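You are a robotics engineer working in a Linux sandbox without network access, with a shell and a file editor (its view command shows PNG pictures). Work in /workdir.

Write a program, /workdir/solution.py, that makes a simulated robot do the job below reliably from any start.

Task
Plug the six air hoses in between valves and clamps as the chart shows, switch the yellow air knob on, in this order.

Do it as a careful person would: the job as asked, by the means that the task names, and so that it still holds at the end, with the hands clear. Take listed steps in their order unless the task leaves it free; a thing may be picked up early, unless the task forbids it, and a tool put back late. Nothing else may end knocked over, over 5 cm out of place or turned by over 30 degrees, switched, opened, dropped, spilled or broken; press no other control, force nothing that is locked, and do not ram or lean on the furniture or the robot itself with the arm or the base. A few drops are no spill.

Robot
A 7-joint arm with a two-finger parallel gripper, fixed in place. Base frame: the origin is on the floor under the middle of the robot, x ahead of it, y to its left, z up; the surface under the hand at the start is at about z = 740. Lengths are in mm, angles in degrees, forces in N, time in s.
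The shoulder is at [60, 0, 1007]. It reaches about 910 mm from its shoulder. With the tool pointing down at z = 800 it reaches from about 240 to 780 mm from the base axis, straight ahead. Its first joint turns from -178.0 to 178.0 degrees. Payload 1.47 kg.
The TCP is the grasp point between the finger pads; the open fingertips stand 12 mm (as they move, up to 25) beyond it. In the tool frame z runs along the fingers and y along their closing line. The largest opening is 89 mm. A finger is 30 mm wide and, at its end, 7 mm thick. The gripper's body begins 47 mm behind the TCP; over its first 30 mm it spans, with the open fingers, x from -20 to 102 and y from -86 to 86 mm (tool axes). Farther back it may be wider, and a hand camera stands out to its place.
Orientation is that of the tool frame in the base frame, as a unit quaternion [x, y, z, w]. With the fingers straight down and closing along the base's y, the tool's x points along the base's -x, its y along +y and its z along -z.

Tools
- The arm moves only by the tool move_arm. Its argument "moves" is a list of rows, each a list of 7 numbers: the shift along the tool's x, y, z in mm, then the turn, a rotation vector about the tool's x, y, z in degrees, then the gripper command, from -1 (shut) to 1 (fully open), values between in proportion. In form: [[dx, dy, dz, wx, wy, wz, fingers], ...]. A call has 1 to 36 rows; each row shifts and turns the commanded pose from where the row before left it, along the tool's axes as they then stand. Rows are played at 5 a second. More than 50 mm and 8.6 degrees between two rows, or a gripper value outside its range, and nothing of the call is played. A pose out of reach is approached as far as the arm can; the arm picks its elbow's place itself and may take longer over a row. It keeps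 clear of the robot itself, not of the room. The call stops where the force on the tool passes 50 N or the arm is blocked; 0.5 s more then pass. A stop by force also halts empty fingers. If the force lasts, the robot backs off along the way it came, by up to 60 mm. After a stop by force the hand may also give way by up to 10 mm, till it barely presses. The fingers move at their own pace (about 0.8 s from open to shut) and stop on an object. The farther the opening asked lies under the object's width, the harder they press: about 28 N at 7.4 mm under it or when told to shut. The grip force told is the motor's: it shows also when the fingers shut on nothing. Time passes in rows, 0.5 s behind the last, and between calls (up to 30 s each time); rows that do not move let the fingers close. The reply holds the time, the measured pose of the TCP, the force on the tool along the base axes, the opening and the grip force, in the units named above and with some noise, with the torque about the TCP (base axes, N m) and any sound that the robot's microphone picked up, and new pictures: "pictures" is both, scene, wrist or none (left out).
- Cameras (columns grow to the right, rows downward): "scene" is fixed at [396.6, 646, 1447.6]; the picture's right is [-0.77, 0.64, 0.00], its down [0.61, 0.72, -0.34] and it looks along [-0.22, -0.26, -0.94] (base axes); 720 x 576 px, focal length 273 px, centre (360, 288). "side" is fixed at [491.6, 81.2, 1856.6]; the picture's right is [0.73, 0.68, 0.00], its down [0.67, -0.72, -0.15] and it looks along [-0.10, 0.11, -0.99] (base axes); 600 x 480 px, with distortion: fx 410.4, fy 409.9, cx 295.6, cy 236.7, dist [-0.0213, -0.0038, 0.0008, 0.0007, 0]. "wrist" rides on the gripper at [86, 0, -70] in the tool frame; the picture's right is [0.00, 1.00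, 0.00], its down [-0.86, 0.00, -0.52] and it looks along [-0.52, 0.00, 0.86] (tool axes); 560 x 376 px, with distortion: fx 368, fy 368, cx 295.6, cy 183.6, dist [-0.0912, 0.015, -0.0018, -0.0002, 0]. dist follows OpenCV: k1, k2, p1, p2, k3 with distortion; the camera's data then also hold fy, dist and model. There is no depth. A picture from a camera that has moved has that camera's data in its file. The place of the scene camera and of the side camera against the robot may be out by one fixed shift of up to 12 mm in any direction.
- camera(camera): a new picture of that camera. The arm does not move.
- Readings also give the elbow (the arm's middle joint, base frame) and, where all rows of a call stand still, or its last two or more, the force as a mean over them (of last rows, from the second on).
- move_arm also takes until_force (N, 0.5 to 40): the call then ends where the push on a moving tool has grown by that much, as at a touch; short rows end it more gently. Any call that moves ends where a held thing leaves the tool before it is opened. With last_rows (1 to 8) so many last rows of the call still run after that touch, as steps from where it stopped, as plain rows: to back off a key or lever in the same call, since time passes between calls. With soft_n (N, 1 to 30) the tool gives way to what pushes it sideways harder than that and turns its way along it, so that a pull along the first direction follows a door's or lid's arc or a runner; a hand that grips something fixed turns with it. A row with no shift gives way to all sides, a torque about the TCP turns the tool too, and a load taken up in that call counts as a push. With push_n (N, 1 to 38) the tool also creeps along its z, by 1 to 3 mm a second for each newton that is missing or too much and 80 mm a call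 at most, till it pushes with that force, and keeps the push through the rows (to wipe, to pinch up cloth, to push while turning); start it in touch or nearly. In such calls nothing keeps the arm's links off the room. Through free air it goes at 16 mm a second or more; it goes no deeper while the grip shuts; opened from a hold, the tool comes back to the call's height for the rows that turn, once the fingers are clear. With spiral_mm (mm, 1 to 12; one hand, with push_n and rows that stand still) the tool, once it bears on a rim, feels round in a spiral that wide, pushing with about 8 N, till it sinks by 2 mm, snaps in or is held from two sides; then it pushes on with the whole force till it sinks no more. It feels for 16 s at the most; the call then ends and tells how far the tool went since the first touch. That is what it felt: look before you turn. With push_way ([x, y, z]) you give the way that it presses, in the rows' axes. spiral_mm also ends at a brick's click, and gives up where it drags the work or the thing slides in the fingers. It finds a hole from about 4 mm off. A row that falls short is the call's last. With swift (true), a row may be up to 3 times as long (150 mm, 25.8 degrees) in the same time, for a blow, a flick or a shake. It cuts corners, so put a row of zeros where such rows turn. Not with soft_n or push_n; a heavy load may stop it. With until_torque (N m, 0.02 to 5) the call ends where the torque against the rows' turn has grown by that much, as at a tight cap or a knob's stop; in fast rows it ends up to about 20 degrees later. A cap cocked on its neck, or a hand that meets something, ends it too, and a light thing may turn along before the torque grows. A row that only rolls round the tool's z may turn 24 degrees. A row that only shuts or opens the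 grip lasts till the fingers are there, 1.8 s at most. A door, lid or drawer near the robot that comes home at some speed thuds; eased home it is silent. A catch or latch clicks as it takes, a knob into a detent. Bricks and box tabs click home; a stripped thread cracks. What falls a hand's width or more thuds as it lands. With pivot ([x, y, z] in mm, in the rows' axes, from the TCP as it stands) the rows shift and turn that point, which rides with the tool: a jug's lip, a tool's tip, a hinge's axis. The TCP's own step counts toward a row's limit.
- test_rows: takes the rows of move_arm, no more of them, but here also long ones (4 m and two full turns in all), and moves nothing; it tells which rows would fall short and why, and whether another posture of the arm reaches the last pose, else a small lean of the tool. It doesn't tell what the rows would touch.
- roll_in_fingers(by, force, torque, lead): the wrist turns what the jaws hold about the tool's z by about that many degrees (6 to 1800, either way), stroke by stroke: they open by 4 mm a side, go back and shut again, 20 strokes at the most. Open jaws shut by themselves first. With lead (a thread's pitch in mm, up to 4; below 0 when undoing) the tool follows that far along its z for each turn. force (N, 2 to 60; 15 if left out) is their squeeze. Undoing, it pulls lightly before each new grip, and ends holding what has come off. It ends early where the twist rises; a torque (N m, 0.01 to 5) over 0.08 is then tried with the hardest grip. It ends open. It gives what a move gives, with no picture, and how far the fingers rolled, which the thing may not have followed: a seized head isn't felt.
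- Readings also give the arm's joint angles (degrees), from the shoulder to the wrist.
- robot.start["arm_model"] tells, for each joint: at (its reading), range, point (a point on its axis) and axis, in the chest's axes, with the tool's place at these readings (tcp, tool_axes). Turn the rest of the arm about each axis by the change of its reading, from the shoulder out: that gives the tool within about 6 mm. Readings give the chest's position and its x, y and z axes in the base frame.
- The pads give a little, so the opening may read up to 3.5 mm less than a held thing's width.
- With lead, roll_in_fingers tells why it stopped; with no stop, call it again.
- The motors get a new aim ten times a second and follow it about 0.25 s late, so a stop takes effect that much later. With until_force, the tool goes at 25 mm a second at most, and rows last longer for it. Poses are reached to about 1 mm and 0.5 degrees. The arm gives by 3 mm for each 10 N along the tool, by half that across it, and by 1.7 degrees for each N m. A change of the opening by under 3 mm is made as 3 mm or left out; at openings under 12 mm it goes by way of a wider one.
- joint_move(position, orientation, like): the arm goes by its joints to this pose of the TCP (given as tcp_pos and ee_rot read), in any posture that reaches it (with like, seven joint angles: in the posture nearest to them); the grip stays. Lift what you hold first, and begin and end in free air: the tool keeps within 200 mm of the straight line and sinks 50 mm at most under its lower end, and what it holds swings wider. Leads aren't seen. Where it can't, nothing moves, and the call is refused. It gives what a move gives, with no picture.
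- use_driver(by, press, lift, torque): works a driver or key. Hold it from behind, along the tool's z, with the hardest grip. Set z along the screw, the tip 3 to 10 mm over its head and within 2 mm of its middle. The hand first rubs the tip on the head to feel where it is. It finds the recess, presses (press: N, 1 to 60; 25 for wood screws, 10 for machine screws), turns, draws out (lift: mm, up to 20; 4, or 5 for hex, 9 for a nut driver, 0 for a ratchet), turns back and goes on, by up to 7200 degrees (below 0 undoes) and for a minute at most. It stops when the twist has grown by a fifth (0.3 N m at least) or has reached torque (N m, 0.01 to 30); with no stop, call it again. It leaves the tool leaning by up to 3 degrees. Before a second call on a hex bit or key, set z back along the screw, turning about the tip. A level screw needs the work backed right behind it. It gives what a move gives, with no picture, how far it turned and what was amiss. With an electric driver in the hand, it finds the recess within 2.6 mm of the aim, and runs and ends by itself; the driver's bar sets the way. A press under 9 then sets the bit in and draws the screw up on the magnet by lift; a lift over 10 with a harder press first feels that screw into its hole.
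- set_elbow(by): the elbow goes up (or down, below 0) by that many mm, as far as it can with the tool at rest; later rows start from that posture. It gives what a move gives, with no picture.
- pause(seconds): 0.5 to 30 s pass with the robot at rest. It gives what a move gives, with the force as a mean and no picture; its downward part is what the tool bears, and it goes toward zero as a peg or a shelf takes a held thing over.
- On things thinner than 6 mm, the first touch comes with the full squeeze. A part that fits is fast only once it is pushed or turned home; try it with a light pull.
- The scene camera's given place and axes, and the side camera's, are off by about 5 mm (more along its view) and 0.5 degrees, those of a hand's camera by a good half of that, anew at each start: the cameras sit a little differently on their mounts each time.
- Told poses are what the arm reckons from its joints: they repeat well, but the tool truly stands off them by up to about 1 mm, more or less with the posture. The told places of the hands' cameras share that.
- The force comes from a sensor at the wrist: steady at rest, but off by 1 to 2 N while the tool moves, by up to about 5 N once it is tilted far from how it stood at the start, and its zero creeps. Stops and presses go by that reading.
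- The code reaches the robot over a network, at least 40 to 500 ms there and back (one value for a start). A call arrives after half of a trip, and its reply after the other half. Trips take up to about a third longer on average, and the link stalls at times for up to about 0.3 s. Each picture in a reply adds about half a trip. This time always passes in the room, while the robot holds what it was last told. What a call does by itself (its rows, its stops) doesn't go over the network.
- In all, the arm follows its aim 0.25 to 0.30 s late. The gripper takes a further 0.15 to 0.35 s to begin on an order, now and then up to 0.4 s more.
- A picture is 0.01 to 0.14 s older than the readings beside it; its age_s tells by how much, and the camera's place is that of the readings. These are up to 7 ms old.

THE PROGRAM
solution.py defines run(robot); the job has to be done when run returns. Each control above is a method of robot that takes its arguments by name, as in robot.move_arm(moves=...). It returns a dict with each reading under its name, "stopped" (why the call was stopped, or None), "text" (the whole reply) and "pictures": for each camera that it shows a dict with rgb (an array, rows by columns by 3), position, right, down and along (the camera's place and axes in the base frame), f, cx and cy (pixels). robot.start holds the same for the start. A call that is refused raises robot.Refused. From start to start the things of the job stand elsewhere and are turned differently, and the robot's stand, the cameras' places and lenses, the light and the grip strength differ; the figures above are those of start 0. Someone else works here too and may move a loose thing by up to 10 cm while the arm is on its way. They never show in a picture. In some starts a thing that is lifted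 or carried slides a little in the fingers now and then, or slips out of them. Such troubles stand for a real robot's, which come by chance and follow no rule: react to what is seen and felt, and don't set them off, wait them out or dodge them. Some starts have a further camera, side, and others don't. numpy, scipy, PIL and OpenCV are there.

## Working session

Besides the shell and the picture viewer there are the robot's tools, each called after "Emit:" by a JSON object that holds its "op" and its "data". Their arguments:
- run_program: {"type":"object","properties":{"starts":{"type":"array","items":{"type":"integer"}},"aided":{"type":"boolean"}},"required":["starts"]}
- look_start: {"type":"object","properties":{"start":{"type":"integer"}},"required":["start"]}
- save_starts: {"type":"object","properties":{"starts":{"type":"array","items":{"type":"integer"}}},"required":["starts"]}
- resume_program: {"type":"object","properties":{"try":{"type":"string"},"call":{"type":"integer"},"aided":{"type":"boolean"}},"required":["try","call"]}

Start 0 reads:
time_s: 0.0
tcp_pos: [169.4, 466.1, 1109.8]
ee_rot: [0.0, 1.0, -0.001, 0.0]
contact_force: [0.0, 0.0, 0.0]
moment: [0.0, 0.0, 0.0]
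finger_gap: 88.7
grasp_force: 0.1
joint angles: [76.2, 0.8, 0.6, 92.6, 0.0, 86.7, -103.2]
elbow: [73.1, 55.0, 1299.1]
chest position: [-0.1, -0.0, 1006.9]
chest axes: [[1.0, 0.0, 0.0], [0.0, 1.0, 0.0], [0.0, 0.0, 1.0]]
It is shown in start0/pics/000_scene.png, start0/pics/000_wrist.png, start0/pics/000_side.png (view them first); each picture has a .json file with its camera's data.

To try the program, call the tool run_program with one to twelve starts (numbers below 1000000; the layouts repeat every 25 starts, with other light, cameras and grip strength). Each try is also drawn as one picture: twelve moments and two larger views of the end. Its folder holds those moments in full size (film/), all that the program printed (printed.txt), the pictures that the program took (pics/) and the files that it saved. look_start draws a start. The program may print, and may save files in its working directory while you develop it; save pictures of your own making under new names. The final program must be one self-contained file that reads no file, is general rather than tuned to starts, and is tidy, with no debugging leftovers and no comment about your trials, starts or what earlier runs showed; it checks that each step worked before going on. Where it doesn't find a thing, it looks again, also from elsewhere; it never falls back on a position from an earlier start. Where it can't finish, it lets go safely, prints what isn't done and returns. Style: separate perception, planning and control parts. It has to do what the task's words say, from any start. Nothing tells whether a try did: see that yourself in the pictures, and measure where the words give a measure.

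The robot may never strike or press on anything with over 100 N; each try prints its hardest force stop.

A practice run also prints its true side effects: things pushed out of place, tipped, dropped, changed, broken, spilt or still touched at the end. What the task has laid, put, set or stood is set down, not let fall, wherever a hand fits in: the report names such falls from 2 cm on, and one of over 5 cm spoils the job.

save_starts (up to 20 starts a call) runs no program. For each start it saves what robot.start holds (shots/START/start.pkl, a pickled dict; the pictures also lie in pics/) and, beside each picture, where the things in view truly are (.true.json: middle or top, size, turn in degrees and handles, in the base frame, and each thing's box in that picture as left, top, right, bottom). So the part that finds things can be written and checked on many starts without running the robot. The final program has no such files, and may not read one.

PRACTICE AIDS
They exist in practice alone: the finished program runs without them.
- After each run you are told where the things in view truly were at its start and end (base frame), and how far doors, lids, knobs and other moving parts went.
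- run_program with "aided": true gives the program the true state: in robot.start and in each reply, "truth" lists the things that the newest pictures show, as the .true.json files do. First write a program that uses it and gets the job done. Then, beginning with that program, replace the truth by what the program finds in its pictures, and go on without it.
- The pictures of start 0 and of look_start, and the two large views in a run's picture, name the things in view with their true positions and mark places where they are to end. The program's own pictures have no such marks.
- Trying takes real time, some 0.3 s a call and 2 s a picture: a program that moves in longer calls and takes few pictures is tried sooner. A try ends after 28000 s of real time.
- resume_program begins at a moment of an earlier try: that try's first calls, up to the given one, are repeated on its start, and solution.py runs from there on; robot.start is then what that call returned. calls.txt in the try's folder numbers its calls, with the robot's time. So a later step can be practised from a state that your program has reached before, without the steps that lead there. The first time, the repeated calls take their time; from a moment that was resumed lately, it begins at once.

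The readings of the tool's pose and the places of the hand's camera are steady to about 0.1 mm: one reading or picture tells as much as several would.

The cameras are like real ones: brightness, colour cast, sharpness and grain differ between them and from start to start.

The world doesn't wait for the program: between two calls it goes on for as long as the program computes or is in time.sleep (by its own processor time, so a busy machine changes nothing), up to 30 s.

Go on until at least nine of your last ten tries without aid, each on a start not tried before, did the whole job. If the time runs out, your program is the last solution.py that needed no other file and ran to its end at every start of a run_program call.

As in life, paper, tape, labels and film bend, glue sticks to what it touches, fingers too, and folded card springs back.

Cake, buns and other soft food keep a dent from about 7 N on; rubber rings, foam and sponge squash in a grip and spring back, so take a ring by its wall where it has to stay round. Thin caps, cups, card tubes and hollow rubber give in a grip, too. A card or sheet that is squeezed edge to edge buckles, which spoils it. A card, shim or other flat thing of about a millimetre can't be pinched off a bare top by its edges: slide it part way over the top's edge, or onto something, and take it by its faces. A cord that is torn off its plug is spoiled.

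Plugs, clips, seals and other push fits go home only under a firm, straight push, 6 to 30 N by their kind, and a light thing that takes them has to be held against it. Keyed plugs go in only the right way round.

```bash
cd /workdir; ls -laR . | head -50; for f in start0/pics/*.json; do echo $f; cat $f; echo; done; nproc; free -g; python3 -c "import numpy, scipy, cv2, PIL; print(numpy.__version__, scipy.__version__, cv2.__version__, PIL.__version__)"; pip list 2>/dev/null
```

```text
.:
total 16
drwxr-xr-x  4 agent agent 4096 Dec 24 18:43 .
drwxr-xr-x 22 root  root  4096 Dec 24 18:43 ..
drwxr-xr-x  2 agent agent 4096 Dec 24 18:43 pics
drwxr-xr-x  3 agent agent 4096 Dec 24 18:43 start0

./pics:
total 8
drwxr-xr-x 2 agent agent 4096 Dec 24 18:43 .
drwxr-xr-x 4 agent agent 4096 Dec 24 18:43 ..

./start0:
total 12
drwxr-xr-x 3 agent agent 4096 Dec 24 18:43 .
drwxr-xr-x 4 agent agent 4096 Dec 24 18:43 ..
drwxr-xr-x 2 agent agent 4096 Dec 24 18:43 pics

./start0/pics:
total 1440
drwxr-xr-x 2 agent agent   4096 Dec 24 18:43 .
drwxr-xr-x 3 agent agent   4096 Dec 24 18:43 ..
-rw-r--r-- 1 agent agent    196 Jan  1  1970 000_scene.json
-rw-r--r-- 1 agent agent 703392 Jan  1  1970 000_scene.png
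-rw-r--r-- 1 agent agent    273 Jan  1  1970 000_side.json
-rw-r--r-- 1 agent agent 445410 Jan  1  1970 000_side.png
-rw-r--r-- 1 agent agent    269 Jan  1  1970 000_wrist.json
-rw-r--r-- 1 agent agent 301541 Jan  1  1970 000_wrist.png
start0/pics/000_scene.json
{"position": [396.6, 646.0, 1447.6], "right": [-0.7656, 0.6433, 0.0], "down": [0.6056, 0.7208, -0.3371], "along": [-0.2169, -0.2581, -0.9415], "f": 272.7, "cx": 360.0, "cy": 288.0, "age_s": 0.037}
start0/pics/000_side.json
{"position": [491.6, 81.2, 1856.6], "right": [0.7336, 0.6796, 0.0], "down": [0.6715, -0.7249, -0.1534], "along": [-0.1042, 0.1125, -0.9882], "f": 410.4, "cx": 295.6, "cy": 236.7, "fy": 409.9, "dist": [-0.0213, -0.0038, 0.0008, 0.0007, 0], "model": "radial", "age_s": 0.101}
start0/pics/000_wrist.json
{"position": [82.9, 466.0, 1180.3], "right": [-0.0006, 1.0, -0.0006], "down": [0.856, 0.0009, 0.517], "along": [0.517, -0.0001, -0.856], "f": 368.0, "cx": 295.6, "cy": 183.6, "fy": 368.0, "dist": [-0.0912, 0.015, -0.0018, -0.0002, 0], "model": "radial", "age_s": 0.022}
2
               total        used        free      shared  buff/cache   available
Mem:               3           0           3           0           0           3
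Swap:              0           0           0
2.3.5 1.16.1 4.12.0 12.3.0
```

View /workdir/start0/pics/000_scene.png

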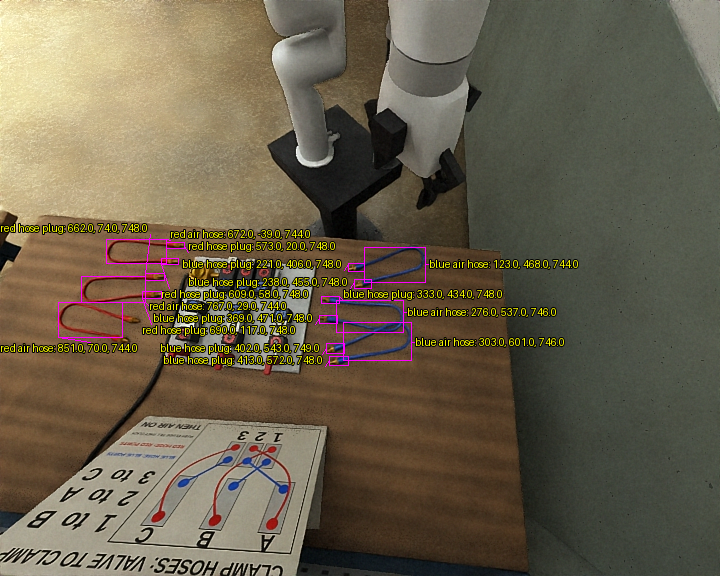

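View /workdir/start0/pics/000_wrist.png

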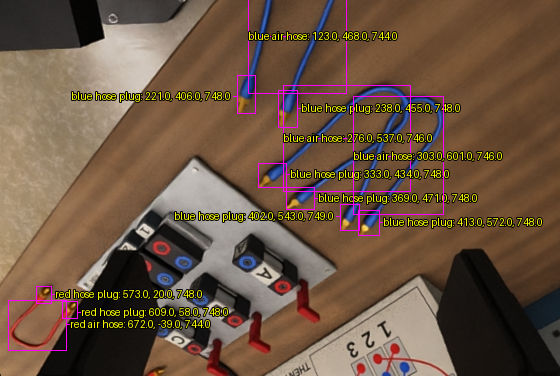

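View /workdir/start0/pics/000_side.png

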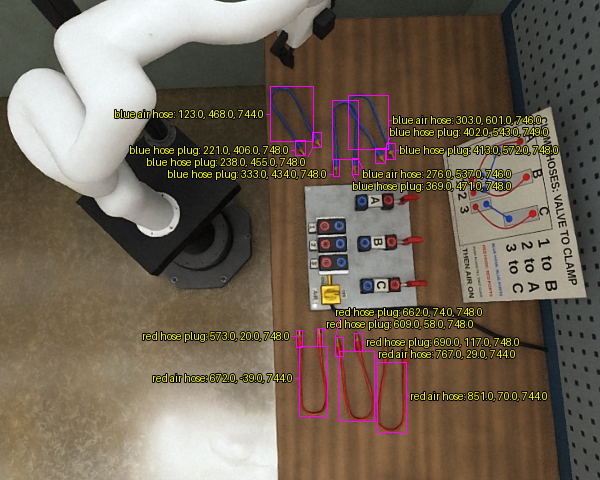

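Emit:
{"op": "save_starts", "data": {"starts": [0,1,2,3,4,5,6,7,8,9,10,11,12,13,14,15,16,17,18,19]}}

```text
shots/0: start.pkl, pics/000_scene.true.json, pics/000_wrist.true.json, pics/000_side.true.json
shots/1: start.pkl, pics/000_scene.true.json, pics/000_wrist.true.json, pics/000_side.true.json
shots/2: start.pkl, pics/000_scene.true.json, pics/000_wrist.true.json, pics/000_side.true.json
shots/3: start.pkl, pics/000_scene.true.json, pics/000_wrist.true.json, pics/000_side.true.json
shots/4: start.pkl, pics/000_scene.true.json, pics/000_wrist.true.json, pics/000_side.true.json
shots/5: start.pkl, pics/000_scene.true.json, pics/000_wrist.true.json, pics/000_side.true.json
shots/6: start.pkl, pics/000_scene.true.json, pics/000_wrist.true.json, pics/000_side.true.json
shots/7: start.pkl, pics/000_scene.true.json, pics/000_wrist.true.json, pics/000_side.true.json
shots/8: start.pkl, pics/000_scene.true.json, pics/000_wrist.true.json, pics/000_side.true.json
shots/9: start.pkl, pics/000_scene.true.json, pics/000_wrist.true.json, pics/000_side.true.json
shots/10: start.pkl, pics/000_scene.true.json, pics/000_wrist.true.json, pics/000_side.true.json
shots/11: start.pkl, pics/000_scene.true.json, pics/000_wrist.true.json, pics/000_side.true.json
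shots/12: start.pkl, pics/000_scene.true.json, pics/000_wrist.true.json, pics/000_side.true.json
shots/13: start.pkl, pics/000_scene.true.json, pics/000_wrist.true.json, pics/000_side.true.json
shots/14: start.pkl, pics/000_scene.true.json, pics/000_wrist.true.json, pics/000_side.true.json
shots/15: start.pkl, pics/000_scene.true.json, pics/000_wrist.true.json, pics/000_side.true.json
shots/16: start.pkl, pics/000_scene.true.json, pics/000_wrist.true.json, pics/000_side.true.json
shots/17: start.pkl, pics/000_scene.true.json, pics/000_wrist.true.json, pics/000_side.true.json
shots/18: start.pkl, pics/000_scene.true.json, pics/000_wrist.true.json, pics/000_side.true.json
shots/19: start.pkl, pics/000_scene.true.json, pics/000_wrist.true.json, pics/000_side.true.json
```

```bash
cd /workdir; ls -R shots/0; cat shots/0/pics/000_side.true.json; echo; python3 -c "
import pickle
d=pickle.load(open('shots/0/start.pkl','rb'))
for k,v in d.items():
    if k=='pictures':
        for c,p in v.items():
            print(c,{a:(b if a!='rgb' else b.shape) for a,b in p.items()})
    else: print(k,':',v)
"
```

```text
shots/0:
pics
start.pkl

shots/0/pics:
000_scene.json
000_scene.png
000_scene.true.json
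000_side.json
000_side.png
000_side.true.json
000_wrist.json
000_wrist.png
000_wrist.true.json
{"time_s": 0.0, "things": [{"name": "blue air hose", "centre": [123.0, 468.0, 744.0], "corners": [[49.0, 470.0, 743.0], [201.0, 413.0, 748.0], [218.0, 462.0, 748.0], [65.0, 513.0, 743.0]], "top_z": 748.0, "box": [270, 86, 313, 141]}, {"name": "blue hose plug", "centre": [221.0, 406.0, 748.0], "size": [17.0, 15.0, 46.0], "yaw": -54.0, "tilt": 90, "foot_top_z": [740.0, 757.0], "box": [295, 140, 305, 155]}, {"name": "blue hose plug", "centre": [238.0, 455.0, 748.0], "size": [17.0, 15.0, 46.0], "yaw": 25.0, "tilt": 91, "foot_top_z": [740.0, 757.0], "box": [312, 132, 321, 147]}, {"name": "blue air hose", "centre": [276.0, 537.0, 746.0], "corners": [[212.0, 572.0, 751.0], [319.0, 449.0, 748.0], [355.0, 487.0, 748.0], [244.0, 604.0, 749.0]], "top_z": 752.0, "box": [332, 100, 358, 159]}, {"name": "blue hose plug", "centre": [333.0, 434.0, 748.0], "size": [17.0, 15.0, 46.0], "yaw": -115.0, "tilt": 91, "foot_top_z": [739.0, 758.0], "box": [333, 159, 339, 176]}, {"name": "blue hose plug", "centre": [369.0, 471.0, 748.0], "size": [17.0, 15.0, 46.0], "yaw": -138.0, "tilt": 90, "foot_top_z": [739.0, 758.0], "box": [352, 158, 358, 174]}, {"name": "blue air hose", "centre": [303.0, 601.0, 746.0], "corners": [[229.0, 607.0, 744.0], [382.0, 550.0, 750.0], [394.0, 582.0, 748.0], [247.0, 648.0, 743.0]], "top_z": 750.0, "box": [348, 95, 388, 149]}, {"name": "blue hose plug", "centre": [402.0, 543.0, 749.0], "size": [17.0, 15.0, 46.0], "yaw": -145.0, "tilt": 87, "foot_top_z": [739.0, 759.0], "box": [375, 148, 385, 163]}, {"name": "blue hose plug", "centre": [413.0, 572.0, 748.0], "size": [17.0, 15.0, 46.0], "yaw": -88.0, "tilt": 91, "foot_top_z": [740.0, 757.0], "box": [386, 143, 395, 159]}, {"name":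 "red air hose", "centre": [672.0, -39.0, 744.0], "corners": [[588.0, 6.0, 748.0], [708.0, -105.0, 743.0], [738.0, -71.0, 743.0], [624.0, 43.0, 748.0]], "top_z": 748.0, "box": [299, 346, 327, 416]}, {"name": "red hose plug", "centre": [573.0, 20.0, 748.0], "size": [17.0, 15.0, 46.0], "yaw": 2.0, "tilt": 90, "foot_top_z": [740.0, 757.0], "box": [296, 330, 302, 347]}, {"name": "red hose plug", "centre": [609.0, 58.0, 748.0], "size": [17.0, 15.0, 46.0], "yaw": -84.0, "tilt": 90, "foot_top_z": [740.0, 757.0], "box": [317, 328, 322, 346]}, {"name": "red air hose", "centre": [767.0, 29.0, 744.0], "corners": [[678.0, 61.0, 748.0], [811.0, -32.0, 743.0], [836.0, 6.0, 743.0], [707.0, 105.0, 748.0]], "top_z": 748.0, "box": [339, 351, 374, 421]}, {"name": "red hose plug", "centre": [662.0, 74.0, 748.0], "size": [17.0, 15.0, 46.0], "yaw": 17.0, "tilt": 90, "foot_top_z": [740.0, 757.0], "box": [335, 337, 343, 356]}, {"name": "red hose plug", "centre": [690.0, 117.0, 748.0], "size": [17.0, 15.0, 46.0], "yaw": -65.0, "tilt": 91, "foot_top_z": [740.0, 757.0], "box": [354, 333, 362, 351]}, {"name": "red air hose", "centre": [851.0, 70.0, 744.0], "corners": [[874.0, -1.0, 743.0], [911.0, 26.0, 743.0], [818.0, 158.0, 748.0], [776.0, 129.0, 748.0]], "top_z": 748.0, "box": [377, 362, 406, 432]}]}
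stopped : None
text : time_s: 0.0
tcp_pos: [169.4, 466.1, 1109.8]
ee_rot: [0.0, 1.0, -0.001, 0.0]
contact_force: [0.0, 0.0, 0.0]
moment: [0.0, 0.0, 0.0]
finger_gap: 88.7
grasp_force: 0.1
joint angles: [76.2, 0.8, 0.6, 92.6, 0.0, 86.7, -103.2]
elbow: [73.1, 55.0, 1299.1]
chest position: [-0.1, -0.0, 1006.9]
chest axes: [[1.0, 0.0, 0.0], [0.0, 1.0, 0.0], [0.0, 0.0, 1.0]]
time_s : 0.0
tcp_pos : [169.4, 466.1, 1109.8]
ee_rot : [0.0, 1.0, -0.001, 0.0]
contact_force : [0.0, 0.0, 0.0]
moment : [0.0, 0.0, 0.0]
finger_gap : 88.7
grasp_force : 0.1
joint angles : [76.2, 0.8, 0.6, 92.6, 0.0, 86.7, -103.2]
elbow : [73.1, 55.0, 1299.1]
chest position : [-0.1, -0.0, 1006.9]
chest axes : [[1.0, 0.0, 0.0], [0.0, 1.0, 0.0], [0.0, 0.0, 1.0]]
scene {'position': array([ 396.6,  646. , 1447.6]), 'right': array([-0.7656,  0.6433,  0.    ]), 'down': array([ 0.6056,  0.7208, -0.3371]), 'along': array([-0.2169, -0.2581, -0.9415]), 'f': 272.7, 'cx': 360.0, 'cy': 288.0, 'age_s': 0.037, 'rgb': (576, 720, 3)}
wrist {'position': array([  82.9,  466. , 1180.3]), 'right': array([-6.e-04,  1.e+00, -6.e-04]), 'down': array([0.856 , 0.0009, 0.517 ]), 'along': array([ 5.17e-01, -1.00e-04, -8.56e-01]), 'f': 368.0, 'cx': 295.6, 'cy': 183.6, 'fy': 368.0, 'dist': array([-0.0912,  0.015 , -0.0018, -0.0002,  0.    ]), 'model': 'radial', 'age_s': 0.022, 'rgb': (376, 560, 3)}
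side {'position': array([ 491.6,   81.2, 1856.6]), 'right': array([0.7336, 0.6796, 0.    ]), 'down': array([ 0.6715, -0.7249, -0.1534]), 'along': array([-0.1042,  0.1125, -0.9882]), 'f': 410.4, 'cx': 295.6, 'cy': 236.7, 'fy': 409.9, 'dist': array([-0.0213, -0.0038,  0.0008,  0.0007,  0.    ]), 'model': 'radial', 'age_s': 0.101, 'rgb': (480, 600, 3)}
arm_model : {'at': [76.23, 0.78, 0.57, 92.59, -0.04, 86.68, -103.22], 'range': [[-175.0, 175.0], [-116.0, 118.0], [-175.0, 175.0], [-3.0, 181.0], [-175.0, 175.0], [-95.0, 178.0], [-175.0, 175.0]], 'point': [[60.0, 0.0, 0.0], [60.0, 0.0, 0.0], [61.0, 3.9, 293.0], [72.9, 55.0, 292.3], [152.1, 392.3, 349.5], [152.1, 392.3, 349.5], [169.4, 466.2, 252.4]], 'axis': [[0.0, 0.0, 1.0], [-0.9712, 0.2381, 0.0], [0.0033, 0.0133, 0.9999], [-0.9736, 0.2283, 0.0001], [0.2279, 0.9719, -0.0588], [-0.9736, 0.2283, -0.0005], [0.0003, -0.001, -1.0]], 'slides': [False, False, False, False, False, False, False], 'tcp': [169.5, 466.1, 102.6], 'tool_axes': [[-1.0, -0.0005, -0.0003], [-0.0005, 1.0, -0.001], [0.0003, -0.001, -1.0]]}
```

Emit:
{"op": "save_starts", "data": {"starts": [20,21,22,23,24,25,26,27,28,29,30,31,32,33,34,35,36,37,38,39]}}

```text
shots/20: start.pkl, pics/000_scene.true.json, pics/000_wrist.true.json, pics/000_side.true.json
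shots/21: start.pkl, pics/000_scene.true.json, pics/000_wrist.true.json, pics/000_side.true.json
shots/22: start.pkl, pics/000_scene.true.json, pics/000_wrist.true.json, pics/000_side.true.json
shots/23: start.pkl, pics/000_scene.true.json, pics/000_wrist.true.json, pics/000_side.true.json
shots/24: start.pkl, pics/000_scene.true.json, pics/000_wrist.true.json, pics/000_side.true.json
shots/25: start.pkl, pics/000_scene.true.json, pics/000_wrist.true.json, pics/000_side.true.json
shots/26: start.pkl, pics/000_scene.true.json, pics/000_wrist.true.json, pics/000_side.true.json
shots/27: start.pkl, pics/000_scene.true.json, pics/000_wrist.true.json, pics/000_side.true.json
shots/28: start.pkl, pics/000_scene.true.json, pics/000_wrist.true.json, pics/000_side.true.json
shots/29: start.pkl, pics/000_scene.true.json, pics/000_wrist.true.json, pics/000_side.true.json
shots/30: start.pkl, pics/000_scene.true.json, pics/000_wrist.true.json, pics/000_side.true.json
shots/31: start.pkl, pics/000_scene.true.json, pics/000_wrist.true.json, pics/000_side.true.json
shots/32: start.pkl, pics/000_scene.true.json, pics/000_wrist.true.json, pics/000_side.true.json
shots/33: start.pkl, pics/000_scene.true.json, pics/000_wrist.true.json, pics/000_side.true.json
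shots/34: start.pkl, pics/000_scene.true.json, pics/000_wrist.true.json, pics/000_side.true.json
shots/35: start.pkl, pics/000_scene.true.json, pics/000_wrist.true.json, pics/000_side.true.json
shots/36: start.pkl, pics/000_scene.true.json, pics/000_wrist.true.json, pics/000_side.true.json
shots/37: start.pkl, pics/000_scene.true.json, pics/000_wrist.true.json, pics/000_side.true.json
shots/38: start.pkl, pics/000_scene.true.json, pics/000_wrist.true.json, pics/000_side.true.json
shots/39: start.pkl, pics/000_scene.true.json, pics/000_wrist.true.json, pics/000_side.true.json
```

```bash
cd /workdir; mkdir -p tmp dev; cat > dev/mont.py <<'E'
import pickle, numpy as np, cv2, sys
def load(s): return pickle.load(open(f'/workdir/shots/{s}/start.pkl','rb'))
if __name__=='__main__':
  for g in range(3):
    ims=[]
    for s in range(g*9,g*9+9):
        d=load(s)
        im=d['pictures']['scene']['rgb'].copy()
        im=cv2.resize(im,(600,480),interpolation=cv2.INTER_AREA)
        cv2.putText(im,str(s),(5,25),0,0.9,(255,255,0),2)
        ims.append(im)
    M=np.vstack([np.hstack(ims[i*3:i*3+3]) for i in range(3)])
    cv2.imwrite(f'/workdir/tmp/scene{g}.png',M[...,::-1])
  for s in range(40):
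    d=load(s); p=d['pictures']
    print(s,d['tcp_pos'],d['ee_rot'],d['chest position'],list(p),p['scene']['position'],p['scene']['f'],p['scene']['rgb'].shape,p['wrist']['f'],p['wrist']['rgb'].shape, p['side']['position'] if 'side' in p else None)
E
python3 dev/mont.py
```

```text
0 [169.4, 466.1, 1109.8] [0.0, 1.0, -0.001, 0.0] [-0.1, -0.0, 1006.9] ['scene', 'wrist', 'side'] [ 396.6  646.  1447.6] 272.7 (576, 720, 3) 368.0 (376, 560, 3) [ 491.6   81.2 1856.6]
1 [391.0, 332.4, 1137.4] [0.0, 1.0, -0.001, 0.0] [0.1, -0.0, 1006.9] ['scene', 'wrist', 'side'] [ 221.9  500.6 1286.8] 241.3 (576, 720, 3) 368.0 (376, 560, 3) [ 528.1  357.1 1842.4]
2 [388.2, 51.1, 1114.8] [0.0, 1.0, 0.0, 0.0] [0.0, -0.3, 1006.9] ['scene', 'wrist', 'side'] [  55.5  494.6 1448.8] 265.0 (576, 720, 3) 368.0 (376, 560, 3) [  40.5  266.2 1798.1]
3 [193.3, 370.7, 1140.7] [0.0, 1.0, 0.0, 0.0] [-0.2, 0.1, 1007.1] ['scene', 'wrist', 'side'] [ 404.3 -635.4 1299. ] 294.0 (576, 720, 3) 368.0 (376, 560, 3) [ 302.5  -30.8 1836.8]
4 [391.2, -25.9, 1135.3] [0.001, 1.0, 0.0, 0.0] [-0.0, -0.1, 1007.0] ['scene', 'wrist', 'side'] [ 217.3 -635.6 1457. ] 257.2 (576, 720, 3) 368.0 (376, 560, 3) [ 398.7  124.  1833.7]
5 [313.0, 333.3, 1151.8] [0.001, 1.0, 0.0, 0.0] [0.0, 0.2, 1007.1] ['scene', 'wrist', 'side'] [ 400.7 -637.8 1452.6] 365.2 (576, 720, 3) 368.0 (376, 560, 3) [-535.3  347.4 1181.2]
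6 [239.7, 366.5, 1046.4] [0.0, 1.0, 0.0, 0.0] [0.1, -0.1, 1007.1] ['scene', 'wrist', 'side'] [ 396.9 -638.  1292.7] 315.7 (576, 720, 3) 368.0 (376, 560, 3) [ 332.6   -2.5 1855.6]
7 [272.5, 351.1, 1081.5] [0.0, 1.0, 0.0, 0.0] [-0.1, 0.0, 1007.0] ['scene', 'wrist', 'side'] [ 398.6  644.2 1447.9] 344.2 (576, 720, 3) 368.0 (376, 560, 3) [ 398.   707.6 1824.3]
8 [27.4, 497.6, 1129.9] [0.001, 1.0, 0.0, 0.0] [0.1, -0.1, 1006.9] ['scene', 'wrist', 'side'] [ 401.2 -486.5 1294.6] 317.0 (576, 720, 3) 368.0 (376, 560, 3) [ 256.2  108.4 1846.6]
9 [387.0, 60.5, 1056.5] [0.0, 1.0, 0.0, 0.0] [0.0, 0.1, 1006.9] ['scene', 'wrist', 'side'] [  52.   495.7 1447.4] 241.3 (576, 720, 3) 368.0 (376, 560, 3) [ 135.1  215.6 1842.4]
10 [204.8, 385.1, 1061.8] [0.0, 1.0, 0.0, 0.0] [0.1, -0.0, 1007.0] ['scene', 'wrist', 'side'] [ 404.1  644.9 1448.1] 268.0 (576, 720, 3) 368.0 (376, 560, 3) [ 389.5   19.3 1823.5]
11 [394.0, 227.6, 1072.3] [0.0, 1.0, 0.0, 0.0] [0.1, -0.1, 1007.0] ['scene', 'wrist', 'side'] [ 226.5 -488.6 1453.9] 320.5 (576, 720, 3) 368.0 (376, 560, 3) [ 613.2  408.8 1847.4]
12 [367.1, 266.1, 1095.6] [0.0, 1.0, 0.0, -0.001] [-0.1, 0.1, 1006.9] ['scene', 'wrist', 'side'] [ 221.   642.8 1288.5] 241.3 (576, 720, 3) 368.0 (376, 560, 3) [ 597.1  253.8 1869.7]
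13 [295.2, 388.4, 1057.1] [0.0, 1.0, 0.0, 0.0] [-0.1, 0.1, 1007.0] ['scene', 'wrist', 'side'] [ 226.3 -637.3 1455.7] 295.2 (576, 720, 3) 368.0 (376, 560, 3) [ 449.6  -37.7 1832.7]
14 [390.9, 33.2, 1119.0] [0.0, 1.0, -0.001, 0.0] [-0.2, -0.2, 1006.9] ['scene', 'wrist', 'side'] [  56.6  493.4 1449.7] 283.3 (576, 720, 3) 368.0 (376, 560, 3) [ 156.4  309.7 1784.9]
15 [201.1, 488.3, 1077.5] [0.0, 1.0, 0.0, 0.0] [-0.0, -0.0, 1007.2] ['scene', 'wrist', 'side'] [ 399.5 -637.6 1452.9] 349.9 (576, 720, 3) 368.0 (376, 560, 3) [ 389.5   85.1 1831.6]
16 [436.8, 100.2, 1052.8] [-0.001, 1.0, 0.0, 0.0] [-0.0, 0.0, 1007.1] ['scene', 'wrist', 'side'] [  55.8  643.9 1449.1] 296.3 (576, 720, 3) 368.0 (376, 560, 3) [ 479.8  -90.6 2153.7]
17 [375.8, -146.9, 1111.6] [-0.001, 1.0, 0.0, 0.0] [-0.2, -0.1, 1006.8] ['scene', 'wrist', 'side'] [ 225.2 -640.2 1291.3] 274.8 (576, 720, 3) 368.0 (376, 560, 3) [ 680.1    5.5 1787.2]
18 [429.6, -14.5, 1120.2] [0.0, 1.0, 0.0, 0.0] [0.0, -0.1, 1006.9] ['scene', 'wrist', 'side'] [ 400.9 -489.5 1450.8] 274.0 (576, 720, 3) 368.0 (376, 560, 3) [ 528.7  -49.8 1811.8]
19 [277.8, 312.0, 1053.4] [-0.001, 1.0, 0.0, 0.0] [0.2, -0.0, 1007.0] ['scene', 'wrist', 'side'] [ 397.7  495.6 1287.6] 241.3 (576, 720, 3) 368.0 (376, 560, 3) [ 361.6  525.2 1826.4]
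20 [415.5, 127.7, 1064.4] [0.0, 1.0, 0.0, 0.0] [-0.0, -0.0, 1007.1] ['scene', 'wrist', 'side'] [  57.6  491.7 1451.5] 287.2 (576, 720, 3) 368.0 (376, 560, 3) [ 347.4 -565.3 1811.2]
21 [375.9, 109.0, 1140.2] [0.0, 1.0, -0.002, 0.0] [-0.1, 0.2, 1006.9] ['scene', 'wrist', 'side'] [ 226.3 -489.8 1452.3] 306.5 (576, 720, 3) 368.0 (376, 560, 3) [ 468.4  118.8 1833.2]
22 [243.6, 410.2, 1153.7] [0.0, 1.0, 0.0, 0.0] [-0.0, -0.1, 1007.0] ['scene', 'wrist', 'side'] [ 402.1 -635.5 1296.9] 356.0 (576, 720, 3) 368.0 (376, 560, 3) [ 260.5  449.1 2215.4]
23 [186.1, 400.5, 1088.2] [0.0, 1.0, 0.0, 0.0] [0.1, 0.0, 1006.9] ['scene', 'wrist', 'side'] [ 398.4  645.  1447.6] 349.0 (576, 720, 3) 368.0 (376, 560, 3) [ 301.    58.7 1853.4]
24 [142.8, 358.0, 1056.7] [0.0, 1.0, 0.0, 0.0] [-0.0, -0.1, 1007.0] ['scene', 'wrist', 'side'] [ 399.8 -636.3 1294.8] 315.6 (576, 720, 3) 368.0 (376, 560, 3) [ 352.6  304.7 1861.3]
25 [103.4, 389.1, 1146.4] [0.0, 1.0, 0.0, 0.0] [-0.1, 0.1, 1007.0] ['scene', 'wrist', 'side'] [ 394.8  498.1 1447.7] 259.2 (576, 720, 3) 368.0 (376, 560, 3) [ 328.3  192.7 1859.2]
26 [390.1, 29.5, 1071.2] [-0.002, 1.0, -0.003, 0.001] [-0.1, 0.1, 1006.8] ['scene', 'wrist', 'side'] [ 220.6  645.1 1287.5] 241.3 (576, 720, 3) 368.0 (376, 560, 3) [ 371.6   -6.4 1814.3]
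27 [330.3, 324.3, 1135.3] [0.0, 1.0, 0.0, 0.0] [-0.0, 0.1, 1006.8] ['scene', 'wrist', 'side'] [ 219.3  642.8 1448.5] 286.1 (576, 720, 3) 368.0 (376, 560, 3) [ 599.9  610.  1802.7]
28 [264.9, 376.9, 1117.1] [0.0, 1.0, 0.0, 0.0] [-0.2, 0.0, 1006.7] ['scene', 'wrist', 'side'] [ 402.1 -635.9 1295.9] 361.0 (576, 720, 3) 368.0 (376, 560, 3) [ 366.6  -70.7 1830.2]
29 [445.1, 96.9, 1087.0] [0.001, 1.0, 0.0, 0.0] [-0.0, -0.1, 1007.1] ['scene', 'wrist', 'side'] [ 225.4 -637.4 1294.9] 349.7 (576, 720, 3) 368.0 (376, 560, 3) [ 591.1  -27.2 1794.5]
30 [138.8, 365.6, 1139.7] [0.001, 1.0, -0.001, 0.0] [0.0, 0.0, 1007.1] ['scene', 'wrist', 'side'] [ 398.3  494.7 1447.7] 307.9 (576, 720, 3) 368.0 (376, 560, 3) [ 521.7  226.1 1845.6]
31 [385.3, -68.6, 1146.6] [0.0, 1.0, 0.001, -0.001] [-0.0, 0.0, 1007.2] ['scene', 'wrist', 'side'] [  56.2  642.5 1450.2] 276.4 (576, 720, 3) 368.0 (376, 560, 3) [  34.1  238.2 1812.7]
32 [159.4, 377.9, 1057.5] [0.0, 1.0, 0.0, -0.001] [0.2, -0.1, 1006.7] ['scene', 'wrist', 'side'] [ 401.8 -636.  1295.7] 305.6 (576, 720, 3) 368.0 (376, 560, 3) [  80.3  394.1 1845.1]
33 [208.5, 434.5, 1121.4] [0.001, 1.0, 0.0, 0.0] [-0.0, 0.1, 1007.1] ['scene', 'wrist', 'side'] [ 403.5 -486.8 1294.7] 338.0 (576, 720, 3) 368.0 (376, 560, 3) [  -8.5   55.1 2153. ]
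34 [375.6, 67.0, 1100.2] [0.001, 1.0, 0.001, 0.0] [-0.1, 0.1, 1007.1] ['scene', 'wrist', 'side'] [ 223.   495.6 1447.6] 241.3 (576, 720, 3) 368.0 (376, 560, 3) [ 435.7   41.5 1836.6]
35 [391.8, 2.0, 1080.8] [0.0, 1.0, 0.0, 0.0] [-0.0, -0.1, 1006.9] ['scene', 'wrist', 'side'] [ 400.7  643.2 1448.3] 241.3 (576, 720, 3) 368.0 (376, 560, 3) [ 427.3  107.7 1853.7]
36 [410.9, 217.4, 1049.5] [-0.001, 1.0, -0.001, 0.0] [0.1, -0.1, 1007.0] ['scene', 'wrist', 'side'] [ 399.2  642.7 1448.6] 313.6 (576, 720, 3) 368.0 (376, 560, 3) [ 418.4  597.4 1822.3]
37 [67.1, 374.3, 1110.0] [0.0, 1.0, 0.0, 0.001] [0.1, 0.2, 1006.9] ['scene', 'wrist', 'side'] [ 399.8 -486.4 1294.8] 330.7 (576, 720, 3) 368.0 (376, 560, 3) [ 109.3  279.8 1868. ]
38 [371.2, -37.3, 1099.9] [0.0, 1.0, 0.0, 0.0] [0.1, 0.0, 1006.9] ['scene', 'wrist', 'side'] [ 219.4 -637.9 1292.5] 304.8 (576, 720, 3) 368.0 (376, 560, 3) [ 122.8  247.4 1791. ]
39 [290.6, 428.6, 1152.6] [0.0, 1.0, 0.0, 0.0] [-0.1, -0.0, 1006.9] ['scene', 'wrist', 'side'] [  58.9  494.1 1290.9] 241.3 (576, 720, 3) 368.0 (376, 560, 3) [ 345.9  -65.1 1802.7]
```

View /workdir/tmp/scene0.png

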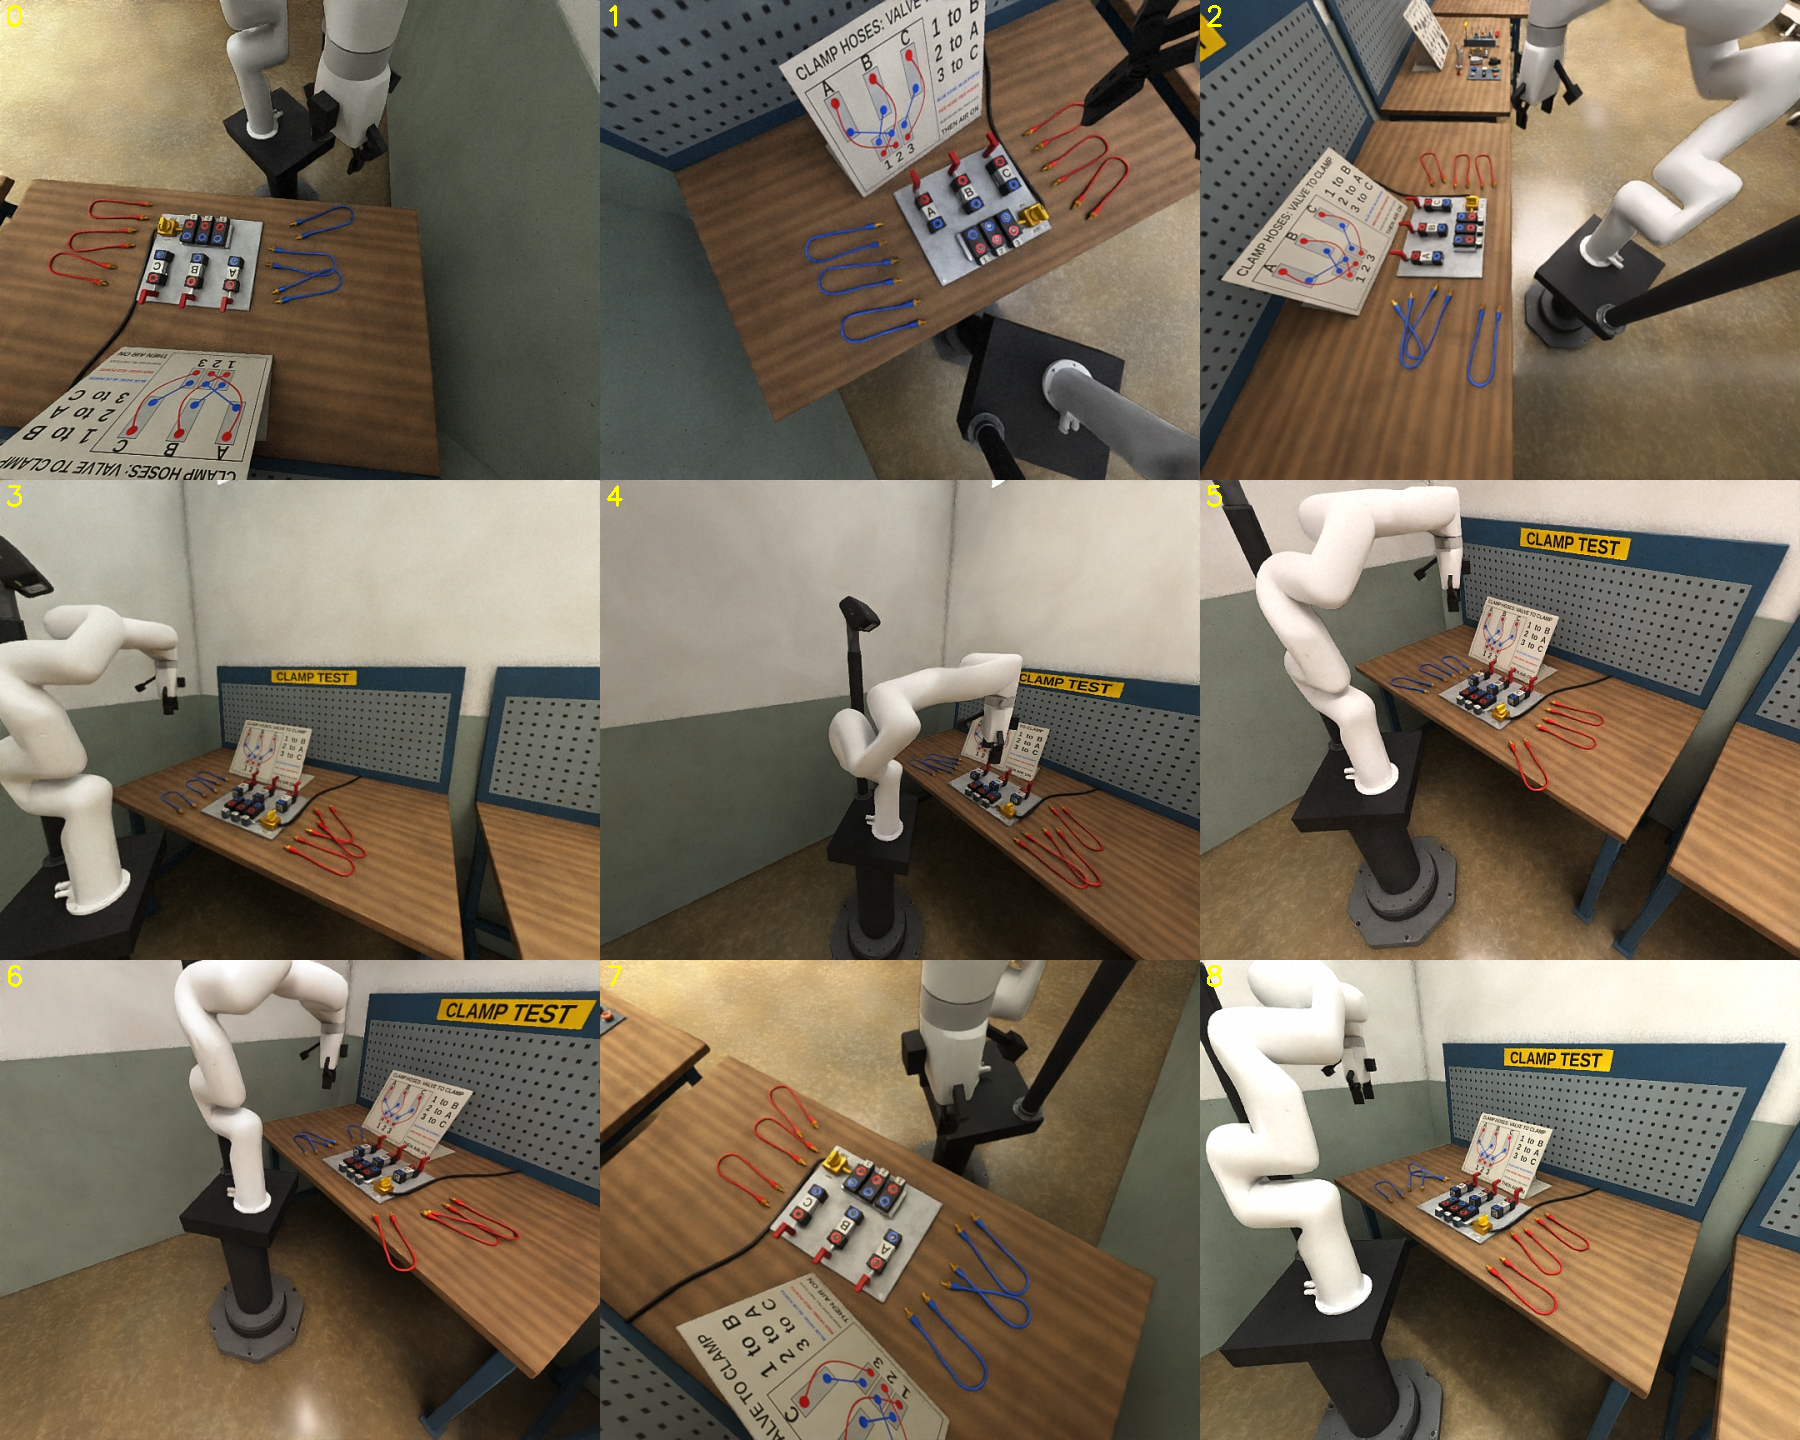

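```bash
cd /workdir; cat > dev/mont2.py <<'E'
from mont import *
for g in range(3):
    ims=[]
    for s in range(g*12,g*12+12):
        d=load(s)
        im=d['pictures']['side']['rgb'].copy()
        im=cv2.resize(im,(500,400),interpolation=cv2.INTER_AREA)
        cv2.putText(im,str(s),(5,25),0,0.9,(255,255,0),2)
        ims.append(im)
    M=np.vstack([np.hstack(ims[i*4:i*4+4]) for i in range(3)])
    cv2.imwrite(f'/workdir/tmp/side{g}.png',M[...,::-1])
E
cd dev; python3 mont2.py
```

```text
(no output)
```

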